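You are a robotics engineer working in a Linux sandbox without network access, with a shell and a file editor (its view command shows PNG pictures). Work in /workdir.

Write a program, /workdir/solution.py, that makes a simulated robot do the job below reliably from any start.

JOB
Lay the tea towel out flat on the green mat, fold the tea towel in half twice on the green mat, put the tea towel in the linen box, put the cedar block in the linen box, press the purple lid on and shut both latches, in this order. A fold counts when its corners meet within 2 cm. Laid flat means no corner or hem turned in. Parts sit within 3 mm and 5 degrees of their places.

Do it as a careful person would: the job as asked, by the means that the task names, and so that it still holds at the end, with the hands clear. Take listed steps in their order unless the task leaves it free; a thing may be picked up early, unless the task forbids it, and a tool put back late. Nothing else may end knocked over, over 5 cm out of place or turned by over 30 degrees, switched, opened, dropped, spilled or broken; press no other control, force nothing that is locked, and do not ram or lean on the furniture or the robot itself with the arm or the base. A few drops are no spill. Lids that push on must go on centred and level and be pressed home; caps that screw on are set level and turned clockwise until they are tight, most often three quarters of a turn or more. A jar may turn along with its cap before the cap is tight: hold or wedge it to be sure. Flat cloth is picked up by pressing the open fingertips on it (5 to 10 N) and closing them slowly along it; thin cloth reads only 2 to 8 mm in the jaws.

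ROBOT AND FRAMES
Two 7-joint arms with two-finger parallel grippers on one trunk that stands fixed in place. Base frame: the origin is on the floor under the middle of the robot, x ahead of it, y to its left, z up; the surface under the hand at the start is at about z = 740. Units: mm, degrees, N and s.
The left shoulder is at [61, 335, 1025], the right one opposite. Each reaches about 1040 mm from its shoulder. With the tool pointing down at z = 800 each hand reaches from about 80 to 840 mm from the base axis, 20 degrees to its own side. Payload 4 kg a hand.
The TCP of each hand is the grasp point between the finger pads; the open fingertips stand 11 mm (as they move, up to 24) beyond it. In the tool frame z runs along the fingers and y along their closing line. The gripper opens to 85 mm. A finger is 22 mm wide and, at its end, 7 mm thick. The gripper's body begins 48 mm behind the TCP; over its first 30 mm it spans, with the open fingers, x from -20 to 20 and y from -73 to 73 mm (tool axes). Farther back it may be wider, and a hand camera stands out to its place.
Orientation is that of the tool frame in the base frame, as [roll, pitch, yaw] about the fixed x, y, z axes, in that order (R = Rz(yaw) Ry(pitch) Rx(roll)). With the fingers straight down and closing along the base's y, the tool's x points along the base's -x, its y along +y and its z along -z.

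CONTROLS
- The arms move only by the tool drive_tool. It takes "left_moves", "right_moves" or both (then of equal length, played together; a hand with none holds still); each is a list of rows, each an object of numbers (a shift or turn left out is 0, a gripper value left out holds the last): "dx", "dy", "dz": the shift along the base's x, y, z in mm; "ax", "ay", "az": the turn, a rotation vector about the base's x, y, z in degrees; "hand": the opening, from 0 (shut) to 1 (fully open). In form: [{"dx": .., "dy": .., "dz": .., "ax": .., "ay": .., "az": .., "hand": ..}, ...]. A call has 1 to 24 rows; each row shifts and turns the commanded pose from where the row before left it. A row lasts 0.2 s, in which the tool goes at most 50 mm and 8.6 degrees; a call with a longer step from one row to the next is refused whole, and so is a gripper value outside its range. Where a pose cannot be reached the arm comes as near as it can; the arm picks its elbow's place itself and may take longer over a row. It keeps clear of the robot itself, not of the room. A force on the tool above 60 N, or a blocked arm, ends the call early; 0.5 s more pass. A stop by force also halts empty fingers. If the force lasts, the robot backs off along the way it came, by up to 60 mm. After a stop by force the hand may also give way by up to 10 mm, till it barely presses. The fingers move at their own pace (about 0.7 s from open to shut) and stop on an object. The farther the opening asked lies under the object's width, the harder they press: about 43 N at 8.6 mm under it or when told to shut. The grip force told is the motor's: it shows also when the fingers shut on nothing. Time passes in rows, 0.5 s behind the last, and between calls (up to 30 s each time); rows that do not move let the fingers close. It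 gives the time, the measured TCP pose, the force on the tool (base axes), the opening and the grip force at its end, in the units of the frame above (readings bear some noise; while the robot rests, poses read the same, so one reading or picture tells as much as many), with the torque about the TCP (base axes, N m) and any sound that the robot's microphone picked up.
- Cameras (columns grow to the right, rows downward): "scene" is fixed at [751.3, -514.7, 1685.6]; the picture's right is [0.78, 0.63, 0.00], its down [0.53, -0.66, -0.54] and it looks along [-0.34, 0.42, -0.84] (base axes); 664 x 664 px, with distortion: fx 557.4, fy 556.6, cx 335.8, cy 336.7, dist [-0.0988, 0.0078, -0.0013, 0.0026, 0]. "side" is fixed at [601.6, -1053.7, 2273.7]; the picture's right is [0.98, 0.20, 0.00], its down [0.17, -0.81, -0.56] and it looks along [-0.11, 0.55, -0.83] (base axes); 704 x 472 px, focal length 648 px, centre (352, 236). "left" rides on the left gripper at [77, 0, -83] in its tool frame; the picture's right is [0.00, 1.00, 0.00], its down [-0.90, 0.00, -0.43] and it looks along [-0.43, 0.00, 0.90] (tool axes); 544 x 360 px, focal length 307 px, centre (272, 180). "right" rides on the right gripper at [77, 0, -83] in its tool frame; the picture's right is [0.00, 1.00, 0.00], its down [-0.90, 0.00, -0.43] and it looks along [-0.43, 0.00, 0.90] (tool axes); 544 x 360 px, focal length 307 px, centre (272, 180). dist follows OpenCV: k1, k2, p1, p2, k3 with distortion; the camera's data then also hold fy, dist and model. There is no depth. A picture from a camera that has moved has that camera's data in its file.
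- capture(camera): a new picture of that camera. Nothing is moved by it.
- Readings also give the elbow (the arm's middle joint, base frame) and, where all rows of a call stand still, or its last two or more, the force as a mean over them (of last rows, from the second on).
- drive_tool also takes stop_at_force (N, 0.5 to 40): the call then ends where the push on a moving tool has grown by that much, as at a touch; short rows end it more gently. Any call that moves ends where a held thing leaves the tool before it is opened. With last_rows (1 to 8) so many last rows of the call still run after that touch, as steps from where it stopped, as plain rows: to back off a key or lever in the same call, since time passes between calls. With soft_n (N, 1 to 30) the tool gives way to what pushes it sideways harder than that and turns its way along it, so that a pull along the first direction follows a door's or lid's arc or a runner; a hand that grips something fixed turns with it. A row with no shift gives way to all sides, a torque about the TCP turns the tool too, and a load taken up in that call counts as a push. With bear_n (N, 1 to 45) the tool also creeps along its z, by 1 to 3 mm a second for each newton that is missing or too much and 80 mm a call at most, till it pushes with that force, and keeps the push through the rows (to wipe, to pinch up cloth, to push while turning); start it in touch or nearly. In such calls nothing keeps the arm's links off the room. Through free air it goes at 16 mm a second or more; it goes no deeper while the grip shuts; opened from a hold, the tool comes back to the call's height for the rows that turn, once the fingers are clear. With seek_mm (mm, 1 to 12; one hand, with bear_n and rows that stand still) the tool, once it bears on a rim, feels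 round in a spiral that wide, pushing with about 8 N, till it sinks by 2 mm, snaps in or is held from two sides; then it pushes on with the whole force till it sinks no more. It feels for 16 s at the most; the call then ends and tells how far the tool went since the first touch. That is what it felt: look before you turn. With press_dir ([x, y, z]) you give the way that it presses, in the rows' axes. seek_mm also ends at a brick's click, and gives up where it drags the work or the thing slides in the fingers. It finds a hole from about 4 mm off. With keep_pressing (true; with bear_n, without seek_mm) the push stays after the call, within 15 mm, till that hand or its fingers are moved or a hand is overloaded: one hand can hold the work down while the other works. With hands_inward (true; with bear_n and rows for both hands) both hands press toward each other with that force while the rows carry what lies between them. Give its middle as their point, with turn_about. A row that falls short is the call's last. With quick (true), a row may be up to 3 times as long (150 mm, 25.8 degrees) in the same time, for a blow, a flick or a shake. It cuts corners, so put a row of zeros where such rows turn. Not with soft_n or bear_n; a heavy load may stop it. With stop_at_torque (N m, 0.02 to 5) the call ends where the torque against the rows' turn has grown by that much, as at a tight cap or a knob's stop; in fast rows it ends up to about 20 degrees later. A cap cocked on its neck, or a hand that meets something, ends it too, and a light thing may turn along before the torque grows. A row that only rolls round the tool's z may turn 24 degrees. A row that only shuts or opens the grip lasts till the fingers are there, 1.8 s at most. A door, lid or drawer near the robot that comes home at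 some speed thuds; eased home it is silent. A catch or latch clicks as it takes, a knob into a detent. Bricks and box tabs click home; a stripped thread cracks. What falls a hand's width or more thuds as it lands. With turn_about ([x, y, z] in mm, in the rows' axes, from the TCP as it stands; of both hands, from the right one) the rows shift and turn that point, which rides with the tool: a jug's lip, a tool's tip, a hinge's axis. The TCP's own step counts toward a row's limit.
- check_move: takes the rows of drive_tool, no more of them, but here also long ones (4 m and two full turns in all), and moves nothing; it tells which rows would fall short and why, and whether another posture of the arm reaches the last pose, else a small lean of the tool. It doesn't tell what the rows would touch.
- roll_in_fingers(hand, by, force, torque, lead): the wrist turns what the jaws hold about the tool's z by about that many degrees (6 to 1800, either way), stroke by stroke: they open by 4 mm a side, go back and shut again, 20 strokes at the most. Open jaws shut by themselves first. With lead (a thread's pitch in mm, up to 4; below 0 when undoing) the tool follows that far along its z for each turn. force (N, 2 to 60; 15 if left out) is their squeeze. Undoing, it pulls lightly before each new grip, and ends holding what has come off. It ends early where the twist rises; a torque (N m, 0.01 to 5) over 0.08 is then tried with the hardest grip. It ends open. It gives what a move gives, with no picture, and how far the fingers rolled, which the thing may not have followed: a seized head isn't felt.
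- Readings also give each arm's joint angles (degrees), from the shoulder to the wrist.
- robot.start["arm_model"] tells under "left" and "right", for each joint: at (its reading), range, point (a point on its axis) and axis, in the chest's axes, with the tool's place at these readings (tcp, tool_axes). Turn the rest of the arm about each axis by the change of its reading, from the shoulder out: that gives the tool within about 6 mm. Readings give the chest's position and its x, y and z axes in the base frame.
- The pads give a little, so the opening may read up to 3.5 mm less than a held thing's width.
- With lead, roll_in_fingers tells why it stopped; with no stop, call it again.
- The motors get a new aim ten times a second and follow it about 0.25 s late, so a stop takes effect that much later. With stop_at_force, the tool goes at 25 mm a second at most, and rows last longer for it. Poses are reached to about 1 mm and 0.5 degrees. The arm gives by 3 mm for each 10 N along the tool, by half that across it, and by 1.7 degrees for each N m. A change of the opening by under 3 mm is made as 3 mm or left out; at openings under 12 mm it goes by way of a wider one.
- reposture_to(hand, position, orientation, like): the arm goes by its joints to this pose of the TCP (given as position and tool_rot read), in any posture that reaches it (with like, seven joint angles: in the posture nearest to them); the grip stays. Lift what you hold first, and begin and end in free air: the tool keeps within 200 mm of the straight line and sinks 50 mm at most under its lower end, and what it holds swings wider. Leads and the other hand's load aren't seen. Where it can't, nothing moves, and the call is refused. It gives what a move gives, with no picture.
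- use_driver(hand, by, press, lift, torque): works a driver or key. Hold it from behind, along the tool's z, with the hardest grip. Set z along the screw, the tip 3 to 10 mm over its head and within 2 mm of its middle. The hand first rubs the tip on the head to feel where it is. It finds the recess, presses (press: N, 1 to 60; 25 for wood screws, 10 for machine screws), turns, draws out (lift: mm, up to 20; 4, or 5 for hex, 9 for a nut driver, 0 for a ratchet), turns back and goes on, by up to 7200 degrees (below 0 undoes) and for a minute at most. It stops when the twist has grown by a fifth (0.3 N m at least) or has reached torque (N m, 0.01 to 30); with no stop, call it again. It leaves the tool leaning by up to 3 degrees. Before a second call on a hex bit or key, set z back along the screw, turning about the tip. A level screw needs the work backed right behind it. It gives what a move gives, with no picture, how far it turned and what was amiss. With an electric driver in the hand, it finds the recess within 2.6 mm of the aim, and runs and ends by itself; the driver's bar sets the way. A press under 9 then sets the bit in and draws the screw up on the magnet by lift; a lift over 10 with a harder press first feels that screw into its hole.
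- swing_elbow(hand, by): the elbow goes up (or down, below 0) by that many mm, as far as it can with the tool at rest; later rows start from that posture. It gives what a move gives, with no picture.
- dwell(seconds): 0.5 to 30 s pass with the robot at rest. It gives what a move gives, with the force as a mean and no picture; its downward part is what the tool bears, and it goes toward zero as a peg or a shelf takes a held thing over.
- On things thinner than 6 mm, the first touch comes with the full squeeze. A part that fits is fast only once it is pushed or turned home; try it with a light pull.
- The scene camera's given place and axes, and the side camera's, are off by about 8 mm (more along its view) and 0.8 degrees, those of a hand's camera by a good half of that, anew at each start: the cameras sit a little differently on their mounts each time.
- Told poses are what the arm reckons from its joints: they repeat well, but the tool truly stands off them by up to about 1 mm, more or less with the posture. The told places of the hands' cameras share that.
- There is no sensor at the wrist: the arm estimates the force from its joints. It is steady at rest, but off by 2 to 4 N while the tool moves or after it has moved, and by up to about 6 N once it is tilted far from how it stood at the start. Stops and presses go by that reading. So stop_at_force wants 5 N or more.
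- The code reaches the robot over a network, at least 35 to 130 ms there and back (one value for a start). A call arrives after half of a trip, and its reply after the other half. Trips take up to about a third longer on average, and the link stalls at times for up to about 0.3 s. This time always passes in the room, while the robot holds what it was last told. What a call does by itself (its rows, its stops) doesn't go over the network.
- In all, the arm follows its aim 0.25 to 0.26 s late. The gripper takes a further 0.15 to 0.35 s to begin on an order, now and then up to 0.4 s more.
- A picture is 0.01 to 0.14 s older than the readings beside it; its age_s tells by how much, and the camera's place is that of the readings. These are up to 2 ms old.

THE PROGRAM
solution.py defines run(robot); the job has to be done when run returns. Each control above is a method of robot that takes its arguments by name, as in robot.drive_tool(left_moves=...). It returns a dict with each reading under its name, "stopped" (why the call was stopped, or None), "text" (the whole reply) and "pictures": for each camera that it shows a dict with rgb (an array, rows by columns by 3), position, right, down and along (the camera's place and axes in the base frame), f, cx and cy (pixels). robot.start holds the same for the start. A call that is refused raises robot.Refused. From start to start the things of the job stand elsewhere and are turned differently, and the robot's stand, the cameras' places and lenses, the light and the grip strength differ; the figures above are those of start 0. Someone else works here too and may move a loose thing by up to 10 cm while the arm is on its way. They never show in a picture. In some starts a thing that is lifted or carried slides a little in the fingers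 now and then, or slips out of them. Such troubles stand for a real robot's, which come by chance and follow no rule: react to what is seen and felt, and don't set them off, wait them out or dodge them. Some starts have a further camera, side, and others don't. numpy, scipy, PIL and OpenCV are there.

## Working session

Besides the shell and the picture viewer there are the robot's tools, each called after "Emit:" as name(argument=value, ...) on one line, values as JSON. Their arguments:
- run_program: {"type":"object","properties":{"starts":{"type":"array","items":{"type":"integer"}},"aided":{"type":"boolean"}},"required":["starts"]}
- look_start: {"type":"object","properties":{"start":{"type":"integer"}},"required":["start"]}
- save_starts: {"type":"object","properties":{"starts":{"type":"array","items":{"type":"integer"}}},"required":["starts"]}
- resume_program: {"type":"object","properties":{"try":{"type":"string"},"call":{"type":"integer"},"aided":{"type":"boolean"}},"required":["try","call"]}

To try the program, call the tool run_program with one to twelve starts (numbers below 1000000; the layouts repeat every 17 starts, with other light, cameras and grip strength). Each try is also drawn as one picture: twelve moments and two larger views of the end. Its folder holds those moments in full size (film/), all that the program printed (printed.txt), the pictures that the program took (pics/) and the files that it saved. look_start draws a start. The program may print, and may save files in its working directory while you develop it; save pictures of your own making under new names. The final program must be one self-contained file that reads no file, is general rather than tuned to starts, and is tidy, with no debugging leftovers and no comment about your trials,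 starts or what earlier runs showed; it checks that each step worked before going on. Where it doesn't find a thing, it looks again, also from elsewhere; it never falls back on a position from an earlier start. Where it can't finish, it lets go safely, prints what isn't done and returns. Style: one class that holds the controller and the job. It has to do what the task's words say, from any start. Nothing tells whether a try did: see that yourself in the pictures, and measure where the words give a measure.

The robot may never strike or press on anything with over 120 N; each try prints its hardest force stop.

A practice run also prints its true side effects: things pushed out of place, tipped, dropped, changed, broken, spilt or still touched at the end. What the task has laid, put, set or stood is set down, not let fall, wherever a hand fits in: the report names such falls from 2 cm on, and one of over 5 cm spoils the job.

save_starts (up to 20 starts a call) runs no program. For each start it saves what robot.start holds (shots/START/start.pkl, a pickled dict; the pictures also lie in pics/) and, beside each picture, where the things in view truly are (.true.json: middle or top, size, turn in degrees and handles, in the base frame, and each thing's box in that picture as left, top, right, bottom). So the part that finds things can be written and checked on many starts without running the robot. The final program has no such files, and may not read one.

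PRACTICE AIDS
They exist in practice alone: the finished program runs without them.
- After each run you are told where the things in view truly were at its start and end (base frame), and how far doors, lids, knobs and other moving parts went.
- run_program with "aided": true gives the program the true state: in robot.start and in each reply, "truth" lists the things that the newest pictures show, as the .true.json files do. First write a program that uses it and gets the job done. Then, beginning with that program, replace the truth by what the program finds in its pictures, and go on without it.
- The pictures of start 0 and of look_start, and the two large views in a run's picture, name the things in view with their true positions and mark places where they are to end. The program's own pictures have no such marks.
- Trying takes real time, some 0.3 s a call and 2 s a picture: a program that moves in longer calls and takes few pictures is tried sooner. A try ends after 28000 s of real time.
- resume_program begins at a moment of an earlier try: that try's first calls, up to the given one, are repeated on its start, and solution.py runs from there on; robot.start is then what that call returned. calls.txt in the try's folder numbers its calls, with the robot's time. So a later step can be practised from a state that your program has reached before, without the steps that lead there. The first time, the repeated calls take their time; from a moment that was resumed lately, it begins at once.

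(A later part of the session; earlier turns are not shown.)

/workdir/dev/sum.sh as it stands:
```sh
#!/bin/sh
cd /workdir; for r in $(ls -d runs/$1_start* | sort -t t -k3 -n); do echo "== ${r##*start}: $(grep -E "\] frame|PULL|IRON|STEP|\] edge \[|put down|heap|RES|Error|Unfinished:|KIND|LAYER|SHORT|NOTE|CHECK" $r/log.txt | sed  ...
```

Emit:
run_program(starts=[70,71,72,73,74,75,76,77,78,79,80,81], aided=true)

```text
start 70: the program ran to its end; ended at 422 s after 217 calls; force stops 0; side effects: none; picture: runs/061_start70/film.png
truly, at the start (base frame, mm): tea towel middle [727.0, -22.0, 760.0], its own corners [[772.0, 93.0, 742.0], [671.0, -14.0, 742.0], [683.0, -144.0, 741.0], [844.0, 28.0, 741.0]], 24% lying open; green mat top [440.0, 30.0, 743.0], turned -90.0 degrees; linen box top [475.0, -318.0, 744.0], turned -180.0 degrees; cedar block middle [697.0, 237.0, 749.0], turned -26.0 degrees; linen box lid middle [440.0, 388.0, 749.0], turned -180.0 degrees; linen box middle [475.0, -318.0, 775.0], turned -180.0 degrees; linen box right latch middle [312.0, -318.0, 784.0], turned to 118.0 degrees (shut 0.0, open 120.0); linen box left latch middle [639.0, -318.0, 784.0], turned to 118.0 degrees (shut 0.0, open 120.0); tennis ball middle [699.0, -259.0, 778.0], turned 104.0 degrees
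truly, at the end (base frame, mm): tea towel middle [455.0, 69.0, 760.0], its own corners [[560.0, 48.0, 744.0], [567.0, -8.0, 754.0], [443.0, 198.0, 745.0], [452.0, 177.0, 744.0]], 23% lying open; green mat top [440.0, 30.0, 743.0], turned -90.0 degrees; linen box top [475.0, -318.0, 744.0], turned -180.0 degrees; cedar block middle [697.0, 237.0, 749.0], turned -26.0 degrees; linen box lid middle [440.0, 388.0, 749.0], turned -180.0 degrees; linen box middle [475.0, -318.0, 775.0], turned -180.0 degrees; linen box right latch middle [312.0, -318.0, 784.0], turned to 118.0 degrees (shut 0.0, open 120.0); linen box left latch middle [639.0, -318.0, 784.0], turned to 118.0 degrees (shut 0.0, open 120.0); yellow t-shirt middle [775.0, -584.0, 776.0], its own corners (two of the hem, then the upper outer ends) [[706.0, -586.0, 745.0], [763.0, -584.0, 745.0], [803.0, -681.0, 745.0], [714.0, -505.0, 750.0]], the middle of its top edge [882.0, -599.0, 746.0], 21% lying open; wash basket middle [780.0, -595.0, 777.0], turned -90.0 degrees
truly, parts that move: linen box right latch turns from 0 (shut) to 120 (open) degrees: 118 at the start, 118 to 118 on the way, 118 at the end; linen box left latch turns from 0 (shut) to 120 (open) degrees: 118 at the start, 118 to 118 on the way, 118 at the end

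start 71: the program ran to its end; ended at 482 s after 241 calls; force stops 0; side effects: none; picture: runs/061_start71/film.png
truly, at the start (base frame, mm): tea towel middle [712.0, -70.0, 765.0], its own corners [[715.0, 52.0, 742.0], [656.0, -86.0, 742.0], [730.0, -184.0, 741.0], [749.0, 6.0, 741.0]], 21% lying open; green mat top [390.0, -20.0, 743.0], turned -90.0 degrees; linen box top [425.0, -368.0, 744.0], turned -180.0 degrees; cedar block middle [678.0, 266.0, 749.0], turned -152.0 degrees; linen box lid middle [390.0, 338.0, 749.0], turned -180.0 degrees; pawn middle [395.0, 727.0, 760.0], turned -83.0 degrees; linen box left latch middle [589.0, -368.0, 784.0], turned to 118.0 degrees (shut 0.0, open 120.0); die middle [452.0, 727.0, 751.0], turned -85.0 degrees; linen box middle [425.0, -368.0, 775.0], turned -180.0 degrees; dice shaker middle [515.0, 727.0, 760.0], turned -87.0 degrees; tennis ball middle [688.0, -258.0, 778.0], turned 61.0 degrees; counter tub middle [452.0, 783.0, 757.0], turned -92.0 degrees; pawn middle [395.0, 783.0, 760.0], turned -97.0 degrees; ball dish middle [688.0, -258.0, 755.0], turned -119.0 degrees; card pack middle [512.0, 815.0, 761.0], turned -94.0 degrees; counter tub middle [452.0, 839.0, 757.0], turned -93.0 degrees
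truly, at the end (base frame, mm): tea towel middle [499.0, -12.0, 751.0], its own corners [[519.0, -216.0, 754.0], [423.0, 131.0, 744.0], [445.0, 75.0, 746.0], [362.0, -115.0, 750.0]], 43% lying open; green mat top [390.0, -20.0, 743.0], turned -90.0 degrees; linen box top [425.0, -368.0, 744.0], turned -180.0 degrees; cedar block middle [678.0, 266.0, 749.0], turned -152.0 degrees; linen box lid middle [390.0, 338.0, 749.0], turned -180.0 degrees; linen box middle [425.0, -368.0, 775.0], turned -180.0 degrees; linen box left latch middle [589.0, -368.0, 784.0], turned to 118.0 degrees (shut 0.0, open 120.0); linen box right latch middle [262.0, -368.0, 784.0], turned to 118.0 degrees (shut 0.0, open 120.0); yellow t-shirt middle [725.0, -634.0, 776.0], its own corners (two of the hem, then the upper outer ends) [[656.0, -636.0, 745.0], [713.0, -634.0, 745.0], [753.0, -731.0, 745.0], [665.0, -556.0, 750.0]], the middle of its top edge [832.0, -649.0, 746.0], 21% lying open; wash basket middle [730.0, -645.0, 777.0], turned -90.0 degrees
truly, parts that move: linen box left latch turns from 0 (shut) to 120 (open) degrees: 118 at the start, 118 to 118 on the way, 118 at the end; linen box right latch turns from 0 (shut) to 120 (open) degrees: 118 at the start, 118 to 118 on the way, 118 at the end

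start 72: the program ran to its end; ended at 538 s after 272 calls; force stops 0; side effects: none; picture: runs/061_start72/film.png
truly, at the start (base frame, mm): tea towel middle [728.0, 49.0, 762.0], its own corners [[764.0, 155.0, 741.0], [674.0, 38.0, 742.0], [698.0, -61.0, 741.0], [778.0, 97.0, 742.0]], 18% lying open; green mat top [390.0, 30.0, 743.0], turned -90.0 degrees; linen box top [425.0, -318.0, 744.0], turned -180.0 degrees; cedar block middle [720.0, 334.0, 749.0], turned -77.0 degrees; linen box lid middle [390.0, 388.0, 749.0], turned -180.0 degrees; linen box middle [425.0, -318.0, 775.0], turned -180.0 degrees; linen box left latch middle [589.0, -318.0, 784.0], turned to 118.0 degrees (shut 0.0, open 120.0); linen box right latch middle [262.0, -318.0, 784.0], turned to 118.0 degrees (shut 0.0, open 120.0); tennis ball middle [703.0, -185.0, 778.0], turned 106.0 degrees; ball dish middle [703.0, -185.0, 755.0], turned -74.0 degrees
truly, at the end (base frame, mm): tea towel middle [436.0, -338.0, 751.0], its own corners [[536.0, -272.0, 744.0], [401.0, -402.0, 791.0], [535.0, -270.0, 759.0], [530.0, -268.0, 757.0]], 26% lying open; green mat top [390.0, 30.0, 743.0], turned -90.0 degrees; linen box top [430.0, -320.0, 744.0], turned 178.0 degrees; cedar block middle [432.0, -318.0, 756.0], turned -64.0 degrees; linen box lid middle [430.0, -320.0, 807.0], turned 178.0 degrees; pawn middle [395.0, 777.0, 760.0], turned -83.0 degrees; die middle [452.0, 777.0, 751.0], turned -85.0 degrees; dice shaker middle [515.0, 777.0, 760.0], turned -87.0 degrees; counter tub middle [452.0, 833.0, 757.0], turned -92.0 degrees; pawn middle [395.0, 833.0, 760.0], turned -97.0 degrees; linen box middle [430.0, -320.0, 775.0], turned 178.0 degrees;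 card pack middle [512.0, 865.0, 761.0], turned -94.0 degrees; linen box left latch middle [576.0, -324.0, 806.0], turned to -0.0 degrees (shut 0.0, open 120.0); yellow t-shirt middle [725.0, -584.0, 776.0], its own corners (two of the hem, then the upper outer ends) [[656.0, -586.0, 745.0], [713.0, -584.0, 745.0], [753.0, -681.0, 745.0], [664.0, -506.0, 750.0]], the middle of its top edge [832.0, -599.0, 746.0], 21% lying open; linen box right latch middle [285.0, -316.0, 806.0], turned to -0.0 degrees (shut 0.0, open 120.0); counter tub middle [452.0, 889.0, 757.0], turned -93.0 degrees
truly, parts that move: linen box left latch turns from 0 (shut) to 120 (open) degrees: 118 at the start, -0 to 119.7 on the way, -0 at the end; linen box right latch turns from 0 (shut) to 120 (open) degrees: 118 at the start, -0 to 120 on the way, -0 at the end
The job is done.

start 73: the program ran to its end; ended at 408 s after 221 calls; force stops 0; side effects: none; picture: runs/061_start73/film.png
truly, at the start (base frame, mm): tea towel middle [771.0, -15.0, 762.0], its own corners [[732.0, 114.0, 742.0], [717.0, -34.0, 741.0], [834.0, -85.0, 741.0], [838.0, 53.0, 741.0]], 23% lying open; green mat top [490.0, 30.0, 743.0], turned -90.0 degrees; linen box top [525.0, -318.0, 744.0], turned -180.0 degrees; cedar block middle [746.0, 441.0, 749.0], turned -73.0 degrees; linen box lid middle [490.0, 388.0, 749.0], turned -180.0 degrees; linen box middle [525.0, -318.0, 775.0], turned -180.0 degrees; linen box right latch middle [362.0, -318.0, 784.0], turned to 118.0 degrees (shut 0.0, open 120.0); linen box left latch middle [689.0, -318.0, 784.0], turned to 118.0 degrees (shut 0.0, open 120.0); tennis ball middle [750.0, -274.0, 778.0], turned 108.0 degrees;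 ball dish middle [750.0, -274.0, 755.0], turned -72.0 degrees
truly, at the end (base frame, mm): tea towel middle [490.0, 32.0, 744.0], its own corners [[369.0, 240.0, 750.0], [345.0, -157.0, 744.0], [602.0, -166.0, 762.0], [629.0, 215.0, 761.0]], 97% lying open; green mat top [490.0, 30.0, 743.0], turned -90.0 degrees; linen box top [525.0, -318.0, 744.0], turned -180.0 degrees; cedar block middle [746.0, 441.0, 749.0], turned -73.0 degrees; linen box lid middle [490.0, 388.0, 749.0], turned -180.0 degrees; linen box right latch middle [362.0, -318.0, 784.0], turned to 118.0 degrees (shut 0.0, open 120.0); linen box middle [525.0, -318.0, 775.0], turned -180.0 degrees; linen box left latch middle [689.0, -318.0, 784.0], turned to 118.0 degrees (shut 0.0, open 120.0); yellow t-shirt middle [825.0, -584.0, 776.0], its own corners (two of the hem, then the upper outer ends) [[756.0, -586.0, 745.0], [813.0, -584.0, 745.0], [853.0, -681.0, 745.0], [764.0, -505.0, 750.0]], the middle of its top edge [932.0, -599.0, 746.0], 21% lying open
truly, parts that move: linen box right latch turns from 0 (shut) to 120 (open) degrees: 118 at the start, 118 to 118 on the way, 118 at the end; linen box left latch turns from 0 (shut) to 120 (open) degrees: 118 at the start, 118 to 118 on the way, 118 at the end

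start 74: the program ran to its end; ended at 538 s after 275 calls; force stops 0; side effects: none; picture: runs/061_start74/film.png
truly, at the start (base frame, mm): tea towel middle [680.0, -46.0, 761.0], its own corners [[730.0, 59.0, 742.0], [624.0, -48.0, 741.0], [655.0, -152.0, 741.0], [780.0, -15.0, 741.0]], 22% lying open; green mat top [390.0, -20.0, 743.0], turned -90.0 degrees; linen box top [425.0, -368.0, 744.0], turned -180.0 degrees; cedar block middle [782.0, 122.0, 749.0], turned 177.0 degrees; linen box lid middle [390.0, 338.0, 749.0], turned -180.0 degrees; linen box middle [425.0, -368.0, 775.0], turned -180.0 degrees; linen box right latch middle [262.0, -368.0, 784.0], turned to 118.0 degrees (shut 0.0, open 120.0); pawn middle [395.0, 727.0, 760.0], turned -83.0 degrees; die middle [452.0, 727.0, 751.0], turned -85.0 degrees; linen box left latch middle [589.0, -368.0, 784.0], turned to 118.0 degrees (shut 0.0, open 120.0); pawn middle [395.0, 783.0, 760.0], turned -97.0 degrees; dice shaker middle [515.0, 727.0, 760.0], turned -87.0 degrees; counter tub middle [452.0, 783.0, 757.0], turned -92.0 degrees; tennis ball middle [650.0, -253.0, 778.0], turned 85.0 degrees; ball dish middle [650.0, -253.0, 755.0], turned -95.0 degrees; counter tub middle [452.0, 839.0, 757.0], turned -93.0 degrees
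truly, at the end (base frame, mm): tea towel middle [431.0, -379.0, 749.0], its own corners [[515.0, -307.0, 744.0], [400.0, -452.0, 773.0], [540.0, -326.0, 754.0], [516.0, -309.0, 746.0]], 29% lying open; green mat top [390.0, -20.0, 743.0], turned -90.0 degrees; linen box top [424.0, -365.0, 744.0], turned 178.0 degrees; cedar block middle [420.0, -366.0, 756.0], turned 117.0 degrees; linen box lid middle [424.0, -365.0, 807.0], turned 179.0 degrees; pawn middle [395.0, 727.0, 760.0], turned -83.0 degrees; die middle [452.0, 727.0, 751.0], turned -85.0 degrees; dice shaker middle [515.0, 727.0, 760.0], turned -87.0 degrees; counter tub middle [452.0, 783.0, 757.0], turned -92.0 degrees; pawn middle [395.0, 783.0, 760.0], turned -97.0 degrees; linen box middle [424.0, -365.0, 775.0], turned 178.0 degrees; card pack middle [512.0, 815.0, 761.0], turned -94.0 degrees; linen box left latch middle [569.0, -369.0, 806.0], turned to -0.0 degrees (shut 0.0, open 120.0); counter tub middle [452.0, 839.0, 757.0], turned -93.0 degrees; linen box right latch middle [279.0, -362.0, 806.0], turned to -0.0 degrees (shut 0.0, open 120.0); yellow t-shirt middle [725.0, -634.0, 776.0], its own corners (two of the hem, then the upper outer ends) [[656.0, -636.0, 745.0], [713.0, -634.0, 745.0], [753.0, -731.0, 745.0], [665.0, -556.0, 750.0]], the middle of its top edge [832.0, -649.0, 746.0], 21% lying open
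truly, parts that move: linen box right latch turns from 0 (shut) to 120 (open) degrees: 118 at the start, -0 to 120 on the way, -0 at the end; linen box left latch turns from 0 (shut) to 120 (open) degrees: 118 at the start, -0 to 118.6 on the way, -0 at the end
The job is done.

start 75: the program ran to its end; ended at 412 s after 208 calls; force stops 0; side effects: none; picture: runs/061_start75/film.png
truly, at the start (base frame, mm): tea towel middle [682.0, -51.0, 761.0], its own corners [[666.0, 73.0, 742.0], [637.0, -73.0, 741.0], [721.0, -180.0, 741.0], [779.0, 17.0, 741.0]], 25% lying open; green mat top [390.0, -20.0, 743.0], turned -90.0 degrees; linen box top [425.0, -368.0, 744.0], turned -180.0 degrees; cedar block middle [571.0, 340.0, 749.0], turned -98.0 degrees; linen box lid middle [390.0, 338.0, 749.0], turned -180.0 degrees; linen box middle [425.0, -368.0, 775.0], turned -180.0 degrees; linen box right latch middle [262.0, -368.0, 784.0], turned to 118.0 degrees (shut 0.0, open 120.0); linen box left latch middle [589.0, -368.0, 784.0], turned to 118.0 degrees (shut 0.0, open 120.0); tennis ball middle [667.0, -262.0, 778.0], turned 104.0 degrees; ball dish middle [667.0, -262.0, 755.0], turned -76.0 degrees
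truly, at the end (base frame, mm): tea towel middle [376.0, -6.0, 746.0], its own corners [[525.0, 173.0, 759.0], [495.0, -184.0, 745.0], [231.0, -192.0, 747.0], [266.0, 189.0, 751.0]], 96% lying open; green mat top [390.0, -20.0, 743.0], turned -90.0 degrees; linen box top [425.0, -368.0, 744.0], turned -180.0 degrees; cedar block middle [571.0, 340.0, 749.0], turned -98.0 degrees; linen box lid middle [390.0, 338.0, 749.0], turned -180.0 degrees; linen box middle [425.0, -368.0, 775.0], turned -180.0 degrees; linen box left latch middle [589.0, -368.0, 784.0], turned to 118.0 degrees (shut 0.0, open 120.0); linen box right latch middle [262.0, -368.0, 784.0], turned to 118.0 degrees (shut 0.0, open 120.0); yellow t-shirt middle [725.0, -634.0, 776.0], its own corners (two of the hem, then the upper outer ends) [[656.0, -636.0, 745.0], [713.0, -634.0, 745.0], [753.0, -731.0, 745.0], [665.0, -556.0, 750.0]], the middle of its top edge [832.0, -649.0, 746.0], 21% lying open; wash basket middle [730.0, -645.0, 777.0], turned -90.0 degrees
truly, parts that move: linen box right latch turns from 0 (shut) to 120 (open) degrees: 118 at the start, 118 to 118 on the way, 118 at the end; linen box left latch turns from 0 (shut) to 120 (open) degrees: 118 at the start, 118 to 118 on the way, 118 at the end

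start 76: the program ran to its end; ended at 485 s after 240 calls; force stops 0; side effects: none; picture: runs/061_start76/film.png
truly, at the start (base frame, mm): tea towel middle [728.0, -6.0, 761.0], its own corners [[729.0, 115.0, 741.0], [679.0, -25.0, 741.0], [740.0, -135.0, 741.0], [809.0, 41.0, 741.0]], 24% lying open; green mat top [440.0, -20.0, 743.0], turned -90.0 degrees; linen box top [475.0, -368.0, 744.0], turned 180.0 degrees; cedar block middle [841.0, 236.0, 749.0], turned 114.0 degrees; linen box lid middle [440.0, 338.0, 749.0], turned 180.0 degrees; linen box middle [475.0, -368.0, 775.0], turned 180.0 degrees; linen box right latch middle [312.0, -368.0, 784.0], turned to 118.0 degrees (shut 0.0, open 120.0); linen box left latch middle [638.0, -368.0, 784.0], turned to 118.0 degrees (shut 0.0, open 120.0); tennis ball middle [743.0, -258.0, 778.0], turned 91.0 degrees
truly, at the end (base frame, mm): tea towel middle [350.0, -45.0, 749.0], its own corners [[306.0, 59.0, 744.0], [318.0, 61.0, 745.0], [304.0, 66.0, 752.0], [347.0, 43.0, 759.0]], 26% lying open; green mat top [440.0, -20.0, 743.0], turned -90.0 degrees; linen box top [475.0, -368.0, 744.0], turned 180.0 degrees; cedar block middle [841.0, 236.0, 749.0], turned 114.0 degrees; linen box lid middle [440.0, 338.0, 749.0], turned -180.0 degrees; linen box middle [475.0, -368.0, 775.0], turned 180.0 degrees; linen box right latch middle [312.0, -368.0, 784.0], turned to 118.0 degrees (shut 0.0, open 120.0); linen box left latch middle [638.0, -368.0, 784.0], turned to 118.0 degrees (shut 0.0, open 120.0); yellow t-shirt middle [775.0, -634.0, 776.0], its own corners (two of the hem, then the upper outer ends) [[705.0, -636.0, 745.0], [763.0, -634.0, 745.0], [802.0, -731.0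, 745.0], [714.0, -556.0, 750.0]], the middle of its top edge [881.0, -650.0, 746.0], 21% lying open; wash basket middle [780.0, -645.0, 777.0], turned -90.0 degrees
truly, parts that move: linen box right latch turns from 0 (shut) to 120 (open) degrees: 118 at the start, 118 to 118 on the way, 118 at the end; linen box left latch turns from 0 (shut) to 120 (open) degrees: 118 at the start, 118 to 118 on the way, 118 at the end; games box right latch turns from 0 (shut) to 120 (open) degrees: 118 at the start, 118 to 118 on the way, 118 at the end

start 77: the program ran to its end; ended at 409 s after 212 calls; force stops 0; side effects: none; picture: runs/061_start77/film.png
truly, at the start (base frame, mm): tea towel middle [688.0, -49.0, 761.0], its own corners [[744.0, 52.0, 742.0], [634.0, -41.0, 741.0], [675.0, -171.0, 741.0], [787.0, -7.0, 741.0]], 25% lying open; green mat top [390.0, -20.0, 743.0], turned -90.0 degrees; linen box top [425.0, -368.0, 744.0], turned -180.0 degrees; cedar block middle [697.0, 321.0, 749.0], turned -44.0 degrees; linen box lid middle [390.0, 338.0, 749.0], turned -180.0 degrees; linen box middle [425.0, -368.0, 775.0], turned -180.0 degrees; linen box left latch middle [589.0, -368.0, 784.0], turned to 118.0 degrees (shut 0.0, open 120.0); tennis ball middle [664.0, -299.0, 778.0], turned 114.0 degrees; linen box right latch middle [262.0, -368.0, 784.0], turned to 118.0 degrees (shut 0.0, open 120.0); ball dish middle [664.0, -299.0, 755.0], turned -66.0 degrees
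truly, at the end (base frame, mm): tea towel middle [447.0, -27.0, 748.0], its own corners [[324.0, -220.0, 744.0], [325.0, 54.0, 746.0], [568.0, 101.0, 751.0], [509.0, -181.0, 745.0]], 72% lying open; green mat top [390.0, -20.0, 743.0], turned -90.0 degrees; linen box top [425.0, -368.0, 744.0], turned -180.0 degrees; cedar block middle [697.0, 321.0, 749.0], turned -44.0 degrees; linen box lid middle [390.0, 338.0, 749.0], turned -180.0 degrees; linen box middle [425.0, -368.0, 775.0], turned -180.0 degrees; linen box left latch middle [589.0, -368.0, 784.0], turned to 118.0 degrees (shut 0.0, open 120.0); linen box right latch middle [262.0, -368.0, 784.0], turned to 118.0 degrees (shut 0.0, open 120.0); yellow t-shirt middle [725.0, -634.0, 776.0], its own corners (two of the hem, then the upper outer ends) [[656.0, -636.0, 745.0], [713.0, -634.0, 745.0], [753.0, -731.0, 745.0], [665.0, -556.0, 750.0]], the middle of its top edge [832.0, -649.0, 746.0], 21% lying open; wash basket middle [730.0, -645.0, 777.0], turned -90.0 degrees; tennis ball middle [664.0, -299.0, 778.0], turned 114.0 degrees; ball dish middle [664.0, -299.0, 755.0], turned -66.0 degrees
truly, parts that move: linen box left latch turns from 0 (shut) to 120 (open) degrees: 118 at the start, 118 to 118 on the way, 118 at the end; linen box right latch turns from 0 (shut) to 120 (open) degrees: 118 at the start, 118 to 118 on the way, 118 at the end

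start 78: the program ran to its end; ended at 415 s after 209 calls; force stops 0; side effects: none; picture: runs/061_start78/film.png
truly, at the start (base frame, mm): tea towel middle [670.0, -5.0, 764.0], its own corners [[673.0, 113.0, 741.0], [617.0, -30.0, 741.0], [665.0, -137.0, 741.0], [753.0, 62.0, 741.0]], 24% lying open; green mat top [390.0, -20.0, 743.0], turned -90.0 degrees; linen box top [425.0, -368.0, 744.0], turned 180.0 degrees; cedar block middle [642.0, 278.0, 749.0], turned 56.0 degrees; linen box lid middle [390.0, 338.0, 749.0], turned 180.0 degrees; linen box middle [425.0, -368.0, 775.0], turned 180.0 degrees; linen box left latch middle [588.0, -368.0, 784.0], turned to 118.0 degrees (shut 0.0, open 120.0); linen box right latch middle [262.0, -368.0, 784.0], turned to 118.0 degrees (shut 0.0, open 120.0); tennis ball middle [672.0, -289.0, 778.0], turned 64.0 degrees; ball dish middle [672.0, -289.0, 755.0], turned -116.0 degrees
truly, at the end (base frame, mm): tea towel middle [386.0, -9.0, 745.0], its own corners [[538.0, 165.0, 746.0], [517.0, -201.0, 753.0], [243.0, -206.0, 746.0], [282.0, 172.0, 744.0]], 95% lying open; green mat top [390.0, -20.0, 743.0], turned -90.0 degrees; linen box top [425.0, -368.0, 744.0], turned 180.0 degrees; cedar block middle [642.0, 278.0, 749.0], turned 56.0 degrees; linen box lid middle [390.0, 338.0, 749.0], turned 180.0 degrees; linen box middle [425.0, -368.0, 775.0], turned 180.0 degrees; linen box left latch middle [588.0, -368.0, 784.0], turned to 118.0 degrees (shut 0.0, open 120.0); linen box right latch middle [262.0, -368.0, 784.0], turned to 118.0 degrees (shut 0.0, open 120.0); yellow t-shirt middle [725.0, -634.0, 776.0], its own corners (two of the hem, then the upper outer ends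) [[655.0, -636.0, 745.0], [713.0, -634.0, 745.0], [752.0, -731.0, 745.0], [664.0, -556.0, 750.0]], the middle of its top edge [831.0, -650.0, 746.0], 21% lying open; wash basket middle [730.0, -645.0, 777.0], turned -90.0 degrees; tennis ball middle [672.0, -289.0, 778.0], turned 64.0 degrees
truly, parts that move: linen box left latch turns from 0 (shut) to 120 (open) degrees: 118 at the start, 118 to 118 on the way, 118 at the end; linen box right latch turns from 0 (shut) to 120 (open) degrees: 118 at the start, 118 to 118 on the way, 118 at the end

start 79: the program ran to its end; ended at 635 s after 341 calls; force stops 0; side effects: none; picture: runs/061_start79/film.png
truly, at the start (base frame, mm): tea towel middle [798.0, 42.0, 761.0], its own corners [[824.0, 157.0, 742.0], [753.0, 31.0, 741.0], [829.0, -73.0, 741.0], [903.0, 103.0, 741.0]], 22% lying open; green mat top [490.0, 30.0, 743.0], turned -90.0 degrees; linen box top [525.0, -318.0, 744.0], turned 180.0 degrees; cedar block middle [710.0, 303.0, 749.0], turned -112.0 degrees; linen box lid middle [490.0, 388.0, 749.0], turned 180.0 degrees; linen box right latch middle [362.0, -318.0, 784.0], turned to 118.0 degrees (shut 0.0, open 120.0); linen box middle [525.0, -318.0, 775.0], turned 180.0 degrees; linen box left latch middle [688.0, -318.0, 784.0], turned to 118.0 degrees (shut 0.0, open 120.0); tennis ball middle [760.0, -161.0, 778.0], turned 82.0 degrees; ball dish middle [760.0, -161.0, 755.0], turned -98.0 degrees
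truly, at the end (base frame, mm): tea towel middle [496.0, -339.0, 750.0], its own corners [[598.0, -296.0, 744.0], [583.0, -314.0, 745.0], [600.0, -304.0, 759.0], [597.0, -298.0, 764.0]], 26% lying open; green mat top [490.0, 30.0, 743.0], turned -90.0 degrees; linen box top [477.0, -343.0, 744.0], turned 173.0 degrees; cedar block middle [470.0, -346.0, 757.0], turned 119.0 degrees; linen box lid middle [477.0, -343.0, 807.0], turned 173.0 degrees; pawn middle [495.0, 777.0, 760.0], turned -83.0 degrees; die middle [552.0, 777.0, 751.0], turned -85.0 degrees; pawn middle [495.0, 833.0, 760.0], turned -97.0 degrees; linen box middle [477.0, -343.0, 775.0], turned 173.0 degrees; linen box right latch middle [333.0, -325.0, 806.0], turned to -0.0 degrees (shut 0.0, open 120.0); dice shaker middle [615.0, 777.0, 760.0], turned -87.0 degrees; counter tub middle [552.0, 833.0, 757.0], turned -92.0 degrees; linen box left latch middle [622.0, -360.0, 806.0], turned to -0.0 degrees (shut 0.0, open 120.0); counter tub middle [552.0, 889.0, 757.0], turned -93.0 degrees; card pack middle [612.0, 865.0, 761.0], turned -94.0 degrees; die middle [552.0, 945.0, 751.0], turned -84.0 degrees
truly, parts that move: linen box right latch turns from 0 (shut) to 120 (open) degrees: 118 at the start, -0 to 120 on the way, -0 at the end; linen box left latch turns from 0 (shut) to 120 (open) degrees: 118 at the start, -0 to 118.6 on the way, -0 at the end
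The job is done.

start 80: the program ran to its end; ended at 564 s after 305 calls; force stops 0; side effects: none; picture: runs/061_start80/film.png
truly, at the start (base frame, mm): tea towel middle [658.0, 52.0, 763.0], its own corners [[638.0, 179.0, 742.0], [605.0, 30.0, 741.0], [683.0, -66.0, 741.0], [743.0, 110.0, 741.0]], 24% lying open; green mat top [390.0, 30.0, 743.0], turned -90.0 degrees; linen box top [425.0, -318.0, 744.0], turned 180.0 degrees; cedar block middle [586.0, 323.0, 749.0], turned -42.0 degrees; linen box lid middle [390.0, 388.0, 749.0], turned 180.0 degrees; linen box middle [425.0, -318.0, 775.0], turned 180.0 degrees; linen box left latch middle [588.0, -318.0, 784.0], turned to 118.0 degrees (shut 0.0, open 120.0); tennis ball middle [676.0, -208.0, 778.0], turned 59.0 degrees; linen box right latch middle [262.0, -318.0, 784.0], turned to 118.0 degrees (shut 0.0, open 120.0); ball dish middle [676.0, -208.0, 755.0], turned -121.0 degrees
truly, at the end (base frame, mm): tea towel middle [401.0, -344.0, 749.0], its own corners [[505.0, -282.0, 744.0], [386.0, -403.0, 744.0], [502.0, -295.0, 749.0], [502.0, -282.0, 757.0]], 26% lying open; green mat top [390.0, 30.0, 743.0], turned -90.0 degrees; linen box top [412.0, -329.0, 744.0], turned 174.0 degrees; cedar block middle [408.0, -331.0, 757.0], turned -64.0 degrees; linen box lid middle [412.0, -329.0, 807.0], turned 174.0 degrees; pawn middle [395.0, 777.0, 760.0], turned -83.0 degrees; die middle [452.0, 777.0, 751.0], turned -85.0 degrees; dice shaker middle [515.0, 777.0, 760.0], turned -87.0 degrees; counter tub middle [452.0, 833.0, 757.0], turned -92.0 degrees; pawn middle [395.0, 833.0, 760.0], turned -97.0 degrees; linen box left latch middle [556.0, -343.0, 806.0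], turned to -0.0 degrees (shut 0.0, open 120.0); linen box middle [412.0, -329.0, 775.0], turned 174.0 degrees; card pack middle [512.0, 865.0, 761.0], turned -94.0 degrees; yellow t-shirt middle [725.0, -584.0, 776.0], its own corners (two of the hem, then the upper outer ends) [[655.0, -586.0, 745.0], [713.0, -584.0, 745.0], [752.0, -681.0, 745.0], [664.0, -506.0, 750.0]], the middle of its top edge [831.0, -600.0, 746.0], 21% lying open; counter tub middle [452.0, 889.0, 757.0], turned -93.0 degrees; linen box right latch middle [267.0, -315.0, 806.0], turned to -0.0 degrees (shut 0.0, open 120.0)
truly, parts that move: linen box left latch turns from 0 (shut) to 120 (open) degrees: 118 at the start, -0 to 118.6 on the way, -0 at the end; linen box right latch turns from 0 (shut) to 120 (open) degrees: 118 at the start, -0 to 120 on the way, -0 at the end
The job is done.

start 81: the program ran to its end; ended at 402 s after 205 calls; force stops 0; side effects: none; picture: runs/061_start81/film.png
truly, at the start (base frame, mm): tea towel middle [646.0, -46.0, 760.0], its own corners [[657.0, 72.0, 742.0], [591.0, -55.0, 741.0], [674.0, -171.0, 741.0], [701.0, 28.0, 741.0]], 25% lying open; green mat top [390.0, -20.0, 743.0], turned -90.0 degrees; linen box top [425.0, -368.0, 744.0], turned 180.0 degrees; cedar block middle [726.0, 128.0, 749.0], turned -56.0 degrees; linen box lid middle [390.0, 338.0, 749.0], turned 180.0 degrees; linen box left latch middle [588.0, -368.0, 784.0], turned to 118.0 degrees (shut 0.0, open 120.0); linen box middle [425.0, -368.0, 775.0], turned 180.0 degrees; tennis ball middle [693.0, -223.0, 778.0], turned 79.0 degrees; ball dish middle [693.0, -223.0, 755.0], turned -101.0 degrees; pawn middle [395.0, 727.0,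 760.0], turned -83.0 degrees; die middle [452.0, 727.0, 751.0], turned -85.0 degrees; pawn middle [395.0, 783.0, 760.0], turned -97.0 degrees; linen box right latch middle [262.0, -368.0, 784.0], turned to 118.0 degrees (shut 0.0, open 120.0); dice shaker middle [515.0, 727.0, 760.0], turned -87.0 degrees; counter tub middle [452.0, 783.0, 757.0], turned -92.0 degrees; counter tub middle [452.0, 839.0, 757.0], turned -93.0 degrees
truly, at the end (base frame, mm): tea towel middle [381.0, -18.0, 744.0], its own corners [[245.0, 180.0, 749.0], [243.0, -213.0, 744.0], [516.0, -213.0, 754.0], [515.0, 173.0, 755.0]], 100% lying open; green mat top [390.0, -20.0, 743.0], turned -90.0 degrees; linen box top [425.0, -368.0, 744.0], turned 180.0 degrees; cedar block middle [726.0, 128.0, 749.0], turned -56.0 degrees; linen box lid middle [390.0, 338.0, 749.0], turned 180.0 degrees; linen box right latch middle [262.0, -368.0, 784.0], turned to 118.0 degrees (shut 0.0, open 120.0); linen box middle [425.0, -368.0, 775.0], turned 180.0 degrees; linen box left latch middle [588.0, -368.0, 784.0], turned to 118.0 degrees (shut 0.0, open 120.0)
truly, parts that move: linen box left latch turns from 0 (shut) to 120 (open) degrees: 118 at the start, 118 to 118 on the way, 118 at the end; linen box right latch turns from 0 (shut) to 120 (open) degrees: 118 at the start, 118 to 118 on the way, 118 at the end; games box right latch turns from 0 (shut) to 120 (open) degrees: 118 at the start, 118 to 118 on the way, 118 at the end
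```

```bash
cd /workdir; sed -i 's/\\\] frame|PULL/\\] frame|STAND|covered|PULL/; s/s\/heap\.\*\/heap\/;/s\/heap.*\/heap\/; s\/^[0-9]+ STAND (.).* (l|r)[a-z]+ ([0-9]+).*\/\\1\\2\\3\/; s\/^[0-9]+ covered (l|r)[a-z]+ \/c\\1\/; s\/ done (.{7}).*\/ \\1\/;/' dev/sum.sh; sh dev/sum.sh 061 900
```

```text
== 70: 31 find th|36 heap|d6 l79 s76|K3|d10 l9 s98|K3|d31 l38 s85|K3|d2 l0 s102|sl6|sr2|ll1|lr0|I|d1 l1 s102|sl5|sr3|ll1|lr0|292 FLAT|329 F1 True|RES1 [6,12]|332 CHECK [284,202] 98|cl0|cr0|361 F2 True|RES2 [5,21,6,28,28]|366 CHECK [207,143] 93|366 CHECK [207,143] 93|406 put down ['left']|    if s.now['time_s'] > s.limit: raise TimeoutError|TimeoutError|
== 71: 38 find th|43 heap|d4 l64 s80|K3|d0 l1 s102|sl2|sr3|ll1|lr4|195 FLAT|230 F1 True|RES1 [7,8]|234 CHECK [286,204] 97|cl0|cr1|264 F2 True|RES2 [5,15,3,16,17]|269 CHECK [203,145] 97|cl1140|cr148|LAYER LEFT [5,10]|cl516|cr529|LAYER LEFT [5,5]|cl755|cr854|LAYER LEFT [6,4]|321 IN False|321 put down []|RES2 [44,26,12,40,55]|328 CHECK [193,150] 95|328 CHECK [193,150] 95|358 put down ['left']|    if s.now['time_s'] > s.limit: raise TimeoutError|TimeoutError|
== 72: 26 find th|30 heap|d13 l73 s76|K3|d6 l5 s100|sl3|sr3|ll0|lr1|180 FLAT|229 F1 True|RES1 [4,2]|232 CHECK [285,201] 98|cl0|cr0|262 F2 True|RES2 [2,1,16,16,16]|266 CHECK [204,144] 96|cl627|cr644|LAYER LEFT [6,4]|cl196|cr333|SHORT left|321 IN True|331 CHECK stripes 2943 2871 [134,42]|RES3 [189,7,13,188,189]|331 lay the|RES4 [191,7,14,188,191]|382 put the|SHORT right|468 press t|SHORT left|533 shut bo|RES5 [193,5,14,190,193]|
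== 73: 16 find th|21 heap|d8 l53 s81|K3|d5 l6 s100|I|d10 l-1 s101|K3|d7 l4 s101|I|d4 l4 s101|K3|d2 l2 s102|sl3|sr7|ll0|lr1|I|d3 l0 s102|sl3|sr10|ll1|lr1|K3|d8 l2 s101|sl0|sr8|ll11|lr1|I|I|d8 l2 s101|P|d3 l1 s102|sl0|sr8|ll7|lr1|K3|d2 l13 s100|    if s.now['time_s'] > s.limit: raise TimeoutError|TimeoutError|
== 74: 39 find th|43 heap|d7 l57 s83|K3|d5 l3 s101|sl3|sr5|ll1|lr1|188 FLAT|223 F1 True|RES1 [3,8]|226 CHECK [283,202] 97|cl0|cr0|256 F2 True|RES2 [3,7,5,13,13]|260 CHECK [207,145] 96|cl1333|cr347|LAYER LEFT [4,3]|cl219|cr2|SHORT left|SHORT left|SHORT right|316 IN True|326 CHECK stripes 3355 3355 [143,46]|RES3 [184,33,3,187,187]|326 lay the|RES4 [184,33,3,187,187]|376 put the|SHORT right|465 press t|SHORT left|534 shut bo|RES5 [187,30,3,189,189]|
== 75: 26 find th|29 heap|d11 l48 s82|K3|d3 l11 s99|P|d3 l11 s100|K3|d8 l8 s101|I|d9 l5 s102|K3|d11 l22 s99|I|d9 l16 s101|K3|d9 l50 s87|K3|d11 l7 s100|I|d16 l7 s101|K3|d13 l14 s96|    if s.now['time_s'] > s.limit: raise TimeoutError|TimeoutError|
== 76: 24 find th|28 heap|d10 l73 s81|K3|d9 l10 s99|P|d3 l4 s101|sl1|sr3|ll1|lr2|199 FLAT|233 F1 False|233 put down ['right']|NOTE stopped in row 9 (left hand): |RES0 [52,22,127,183,183]|d21 l115 s76|K3|d3 l2 s101|sl4|sr5|ll0|lr0|406 FLAT|448 F1 True|RES1 [6,27]|451 CHECK [285,200] 97|cl0|cr0|481 F2 True|RES2 [12,49,46,16,49]|484 CHECK [205,145] 92|484 CHECK [205,145] 92|    if s.now['time_s'] > s.limit: raise TimeoutError|TimeoutError|
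== 77: 25 find th|30 heap|d15 l55 s81|K3|d6 l3 s101|sl5|sr4|ll2|lr0|197 FLAT|230 F1 True|RES1 [4,5]|233 CHECK [284,202] 98|cl0|cr0|261 F2 True|RES2 [3,6,7,12,12]|265 CHECK [203,142] 99|cl205|cr6|SHORT left|SHORT right|SHORT left|SHORT right|SHORT left|SHORT right|SHORT left|291 IN False|291 put down ['left','right']|RES2 [85,20,3,83,88]|299 CHECK [168,130] 70|299 CHECK [168,130] 70|d19 l62 s72|    if s.now['time_s'] > s.limit: raise TimeoutError|TimeoutError|
== 78: 25 find th|30 heap|110 put down ['left']|d6 l54 s83|K3|d16 l8 s100|K3|d5 l7 s101|sl14|sr0|ll1|lr2|I|d3 l-0 s103|P|d2 l0 s103|sl13|sr1|ll1|lr1|K3|d21 l16 s98|I|I|d19 l16 s98|    if s.now['time_s'] > s.limit: raise TimeoutError|TimeoutError|
== 79: 16 find th|20 heap|d11 l70 s79|K3|d2 l5 s102|sl6|sr3|ll1|lr5|I|d3 l2 s101|K3|d6 l40 s87|K3|d2 l1 s102|sl3|sr2|ll1|lr2|259 FLAT|292 F1 True|RES1 [4,1]|296 CHECK [283,202] 98|cl0|cr0|327 F2 True|RES2 [5,3,18,17,18]|331 CHECK [203,147] 96|cl809|cr530|LAYER LEFT [5,4]|cl183|cr16|380 IN True|387 CHECK stripes 3364 3355 [139,40]|RES3 [29,7,21,30,30]|387 lay the|RES4 [29,10,16,28,30]|437 put the|SHORT right|521 press t|NOTE stopped in row 9 (right hand):|NOTE stopped in row 5 (right hand):|NOTE stopped in row 2 (left hand): |SHORT left|631 shut bo|RES5 [23,8,20,24,28]|
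== 80: 25 find th|29 heap|d4 l53 s83|K3|d6 l5 s100|sl2|sr1|ll1|lr2|187 FLAT|228 F1 True|RES1 [4,2]|231 CHECK [285,203] 97|cl0|cr0|260 F2 True|RES2 [3,5,6,7,8]|264 CHECK [204,145] 97|cl969|cr1|LAYER LEFT [8,5]|cl329|cr345|316 IN True|325 CHECK stripes 3078 3078 [142,39]|RES3 [161,11,21,157,164]|325 lay the|RES4 [163,11,16,156,165]|373 put the|SHORT right|454 press t|NOTE stopped in row 8 (right hand):|SHORT left|560 shut bo|RES5 [169,15,13,158,169]|
== 81: 38 find th|49 heap|129 put down ['left']|d10 l47 s81|K3|d1 l1 s102|sl5|sr8|ll4|lr2|I|d2 l0 s103|sl4|sr12|ll3|lr1|K3|d0 l1 s103|sl3|sr3|ll6|lr2|I|d0 l1 s103|sl4|sr4|ll6|lr2|    if s.now['time_s'] > s.limit: raise TimeoutError|TimeoutError|
```

```bash
cd /workdir && for s in 71 72 74 77 79 80; do echo == $s; awk '/STEP F2/{f=1} f' runs/061_start$s/log.txt | grep -E "look_at_mat|side |swept|layer_left" | head -n 5 | cut -d']' -f2- | sed -E 's/ j=\[[^]]*\]//g' | cut -c1-200; done
```

```text
== 71
 cap 35 left look_at_mat [[253,63,746],[258,61,744],[262,59,760],[253,60,748]] 0.3 760.0
 side left [265.8, 64.6] [265.8, 61.6]
 side right [371.8, 64.6] [371.3, 64.6]
 swept L [265,25,770,180,6,-10] z=770.1 F=[-0.2,3.8,10.1] w=7.4 g=14 R [380,30,771,-180,-22,-9] z=770.6 F=[-1.8,1.7,7.2] w=11.3 g=26 
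 cap 39 left layer_left [[254,-11,800],[289,51,744],[269,-8,830],[253,-10,803]] 0.2 830.0
== 72
 cap 35 left look_at_mat [[255,111,746],[255,109,744],[243,103,754],[242,104,753]] 0.3 764.0
 side left [256.0, 109.2] [253.5, 108.1]
 side right [361.1, 113.8] [355.7, 113.5]
 swept L [253,72,770,182,6,-9] z=769.9 F=[1.0,3.7,5.3] w=6.4 g=9 R [367,80,771,-177,-22,-11] z=771.3 F=[-0.3,3.4,9.8] w=7.1 g=19 
 cap 39 left layer_left [[261,37,804],[301,96,744],[252,38,832],[262,40,824]] 0.2 834.0
== 74
 cap 35 left look_at_mat [[252,63,745],[253,60,744],[255,68,754],[251,68,748]] 0.3 761.0
 side left [264.1, 69.8] [263.5, 67.8]
 side right [370.4, 64.9] [365.9, 64.6]
 swept L [261,32,771,177,6,-10] z=770.7 F=[3.4,4.5,12.2] w=6.0 g=17 R [373,31,772,-183,-23,-9] z=771.8 F=[-1.8,3.4,8.0] w=8.1 g=30 
 cap 39 left layer_left [[280,49,761],[286,55,744],[259,-3,812],[246,-4,805]] 0.2 827.0
== 77
 cap 35 left look_at_mat [[254,60,749],[255,61,746],[257,57,758],[252,60,756]] 0.3 759.0
 side left [269.1, 63.8] [264.1, 61.8]
 side right [372.1, 63.8] [369.1, 63.8]
 swept L [263,26,770,180,6,-10] z=770.3 F=[0.6,3.7,9.1] w=4.0 g=35 R [376,30,772,-180,-22,-9] z=772.4 F=[-1.6,4.5,8.1] w=7.6 g=32 
 cap 39 left layer_left [[255,-13,807],[278,31,798],[269,-11,830],[252,-12,808]] 0.2 831.0
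== 79
 cap 48 left look_at_mat [[353,114,745],[355,109,744],[353,108,761],[352,105,761]] 0.3 761.0
 side left [361.5, 116.1] [358.5, 115.6]
 side right [469.8, 118.1] [464.8, 117.6]
 swept L [358,80,770,181,6,-10] z=769.8 F=[0.7,5.0,8.8] w=5.6 g=32 R [474,83,770,-179,-22,-10] z=770.4 F=[-0.5,4.0,7.8] w=6.8 g=24 
 cap 52 left layer_left [[356,43,802],[394,101,746],[357,45,832],[360,46,823]] 0.2 832.0
== 80
 cap 35 left look_at_mat [[254,111,747],[254,111,744],[255,108,751],[250,109,751]] 0.3 759.0
 side left [263.1, 114.1] [261.1, 112.1]
 side right [369.1, 114.1] [367.1, 110.1]
 swept L [260,76,770,180,6,-10] z=770.0 F=[-1.5,4.8,9.2] w=10.1 g=25 R [376,76,772,-180,-22,-9] z=771.6 F=[-3.3,3.3,7.4] w=7.1 g=23 
 cap 39 left layer_left [[258,39,800],[283,93,758],[264,38,831],[252,44,815]] 0.2 832.0
```

```bash
cd /workdir && python3 dev/t_caps.py 061 330 4 71:39,40 72:39,40 74:39,40 77:39,40 79:52,53 80:39,40
```

```text
(no output)
```

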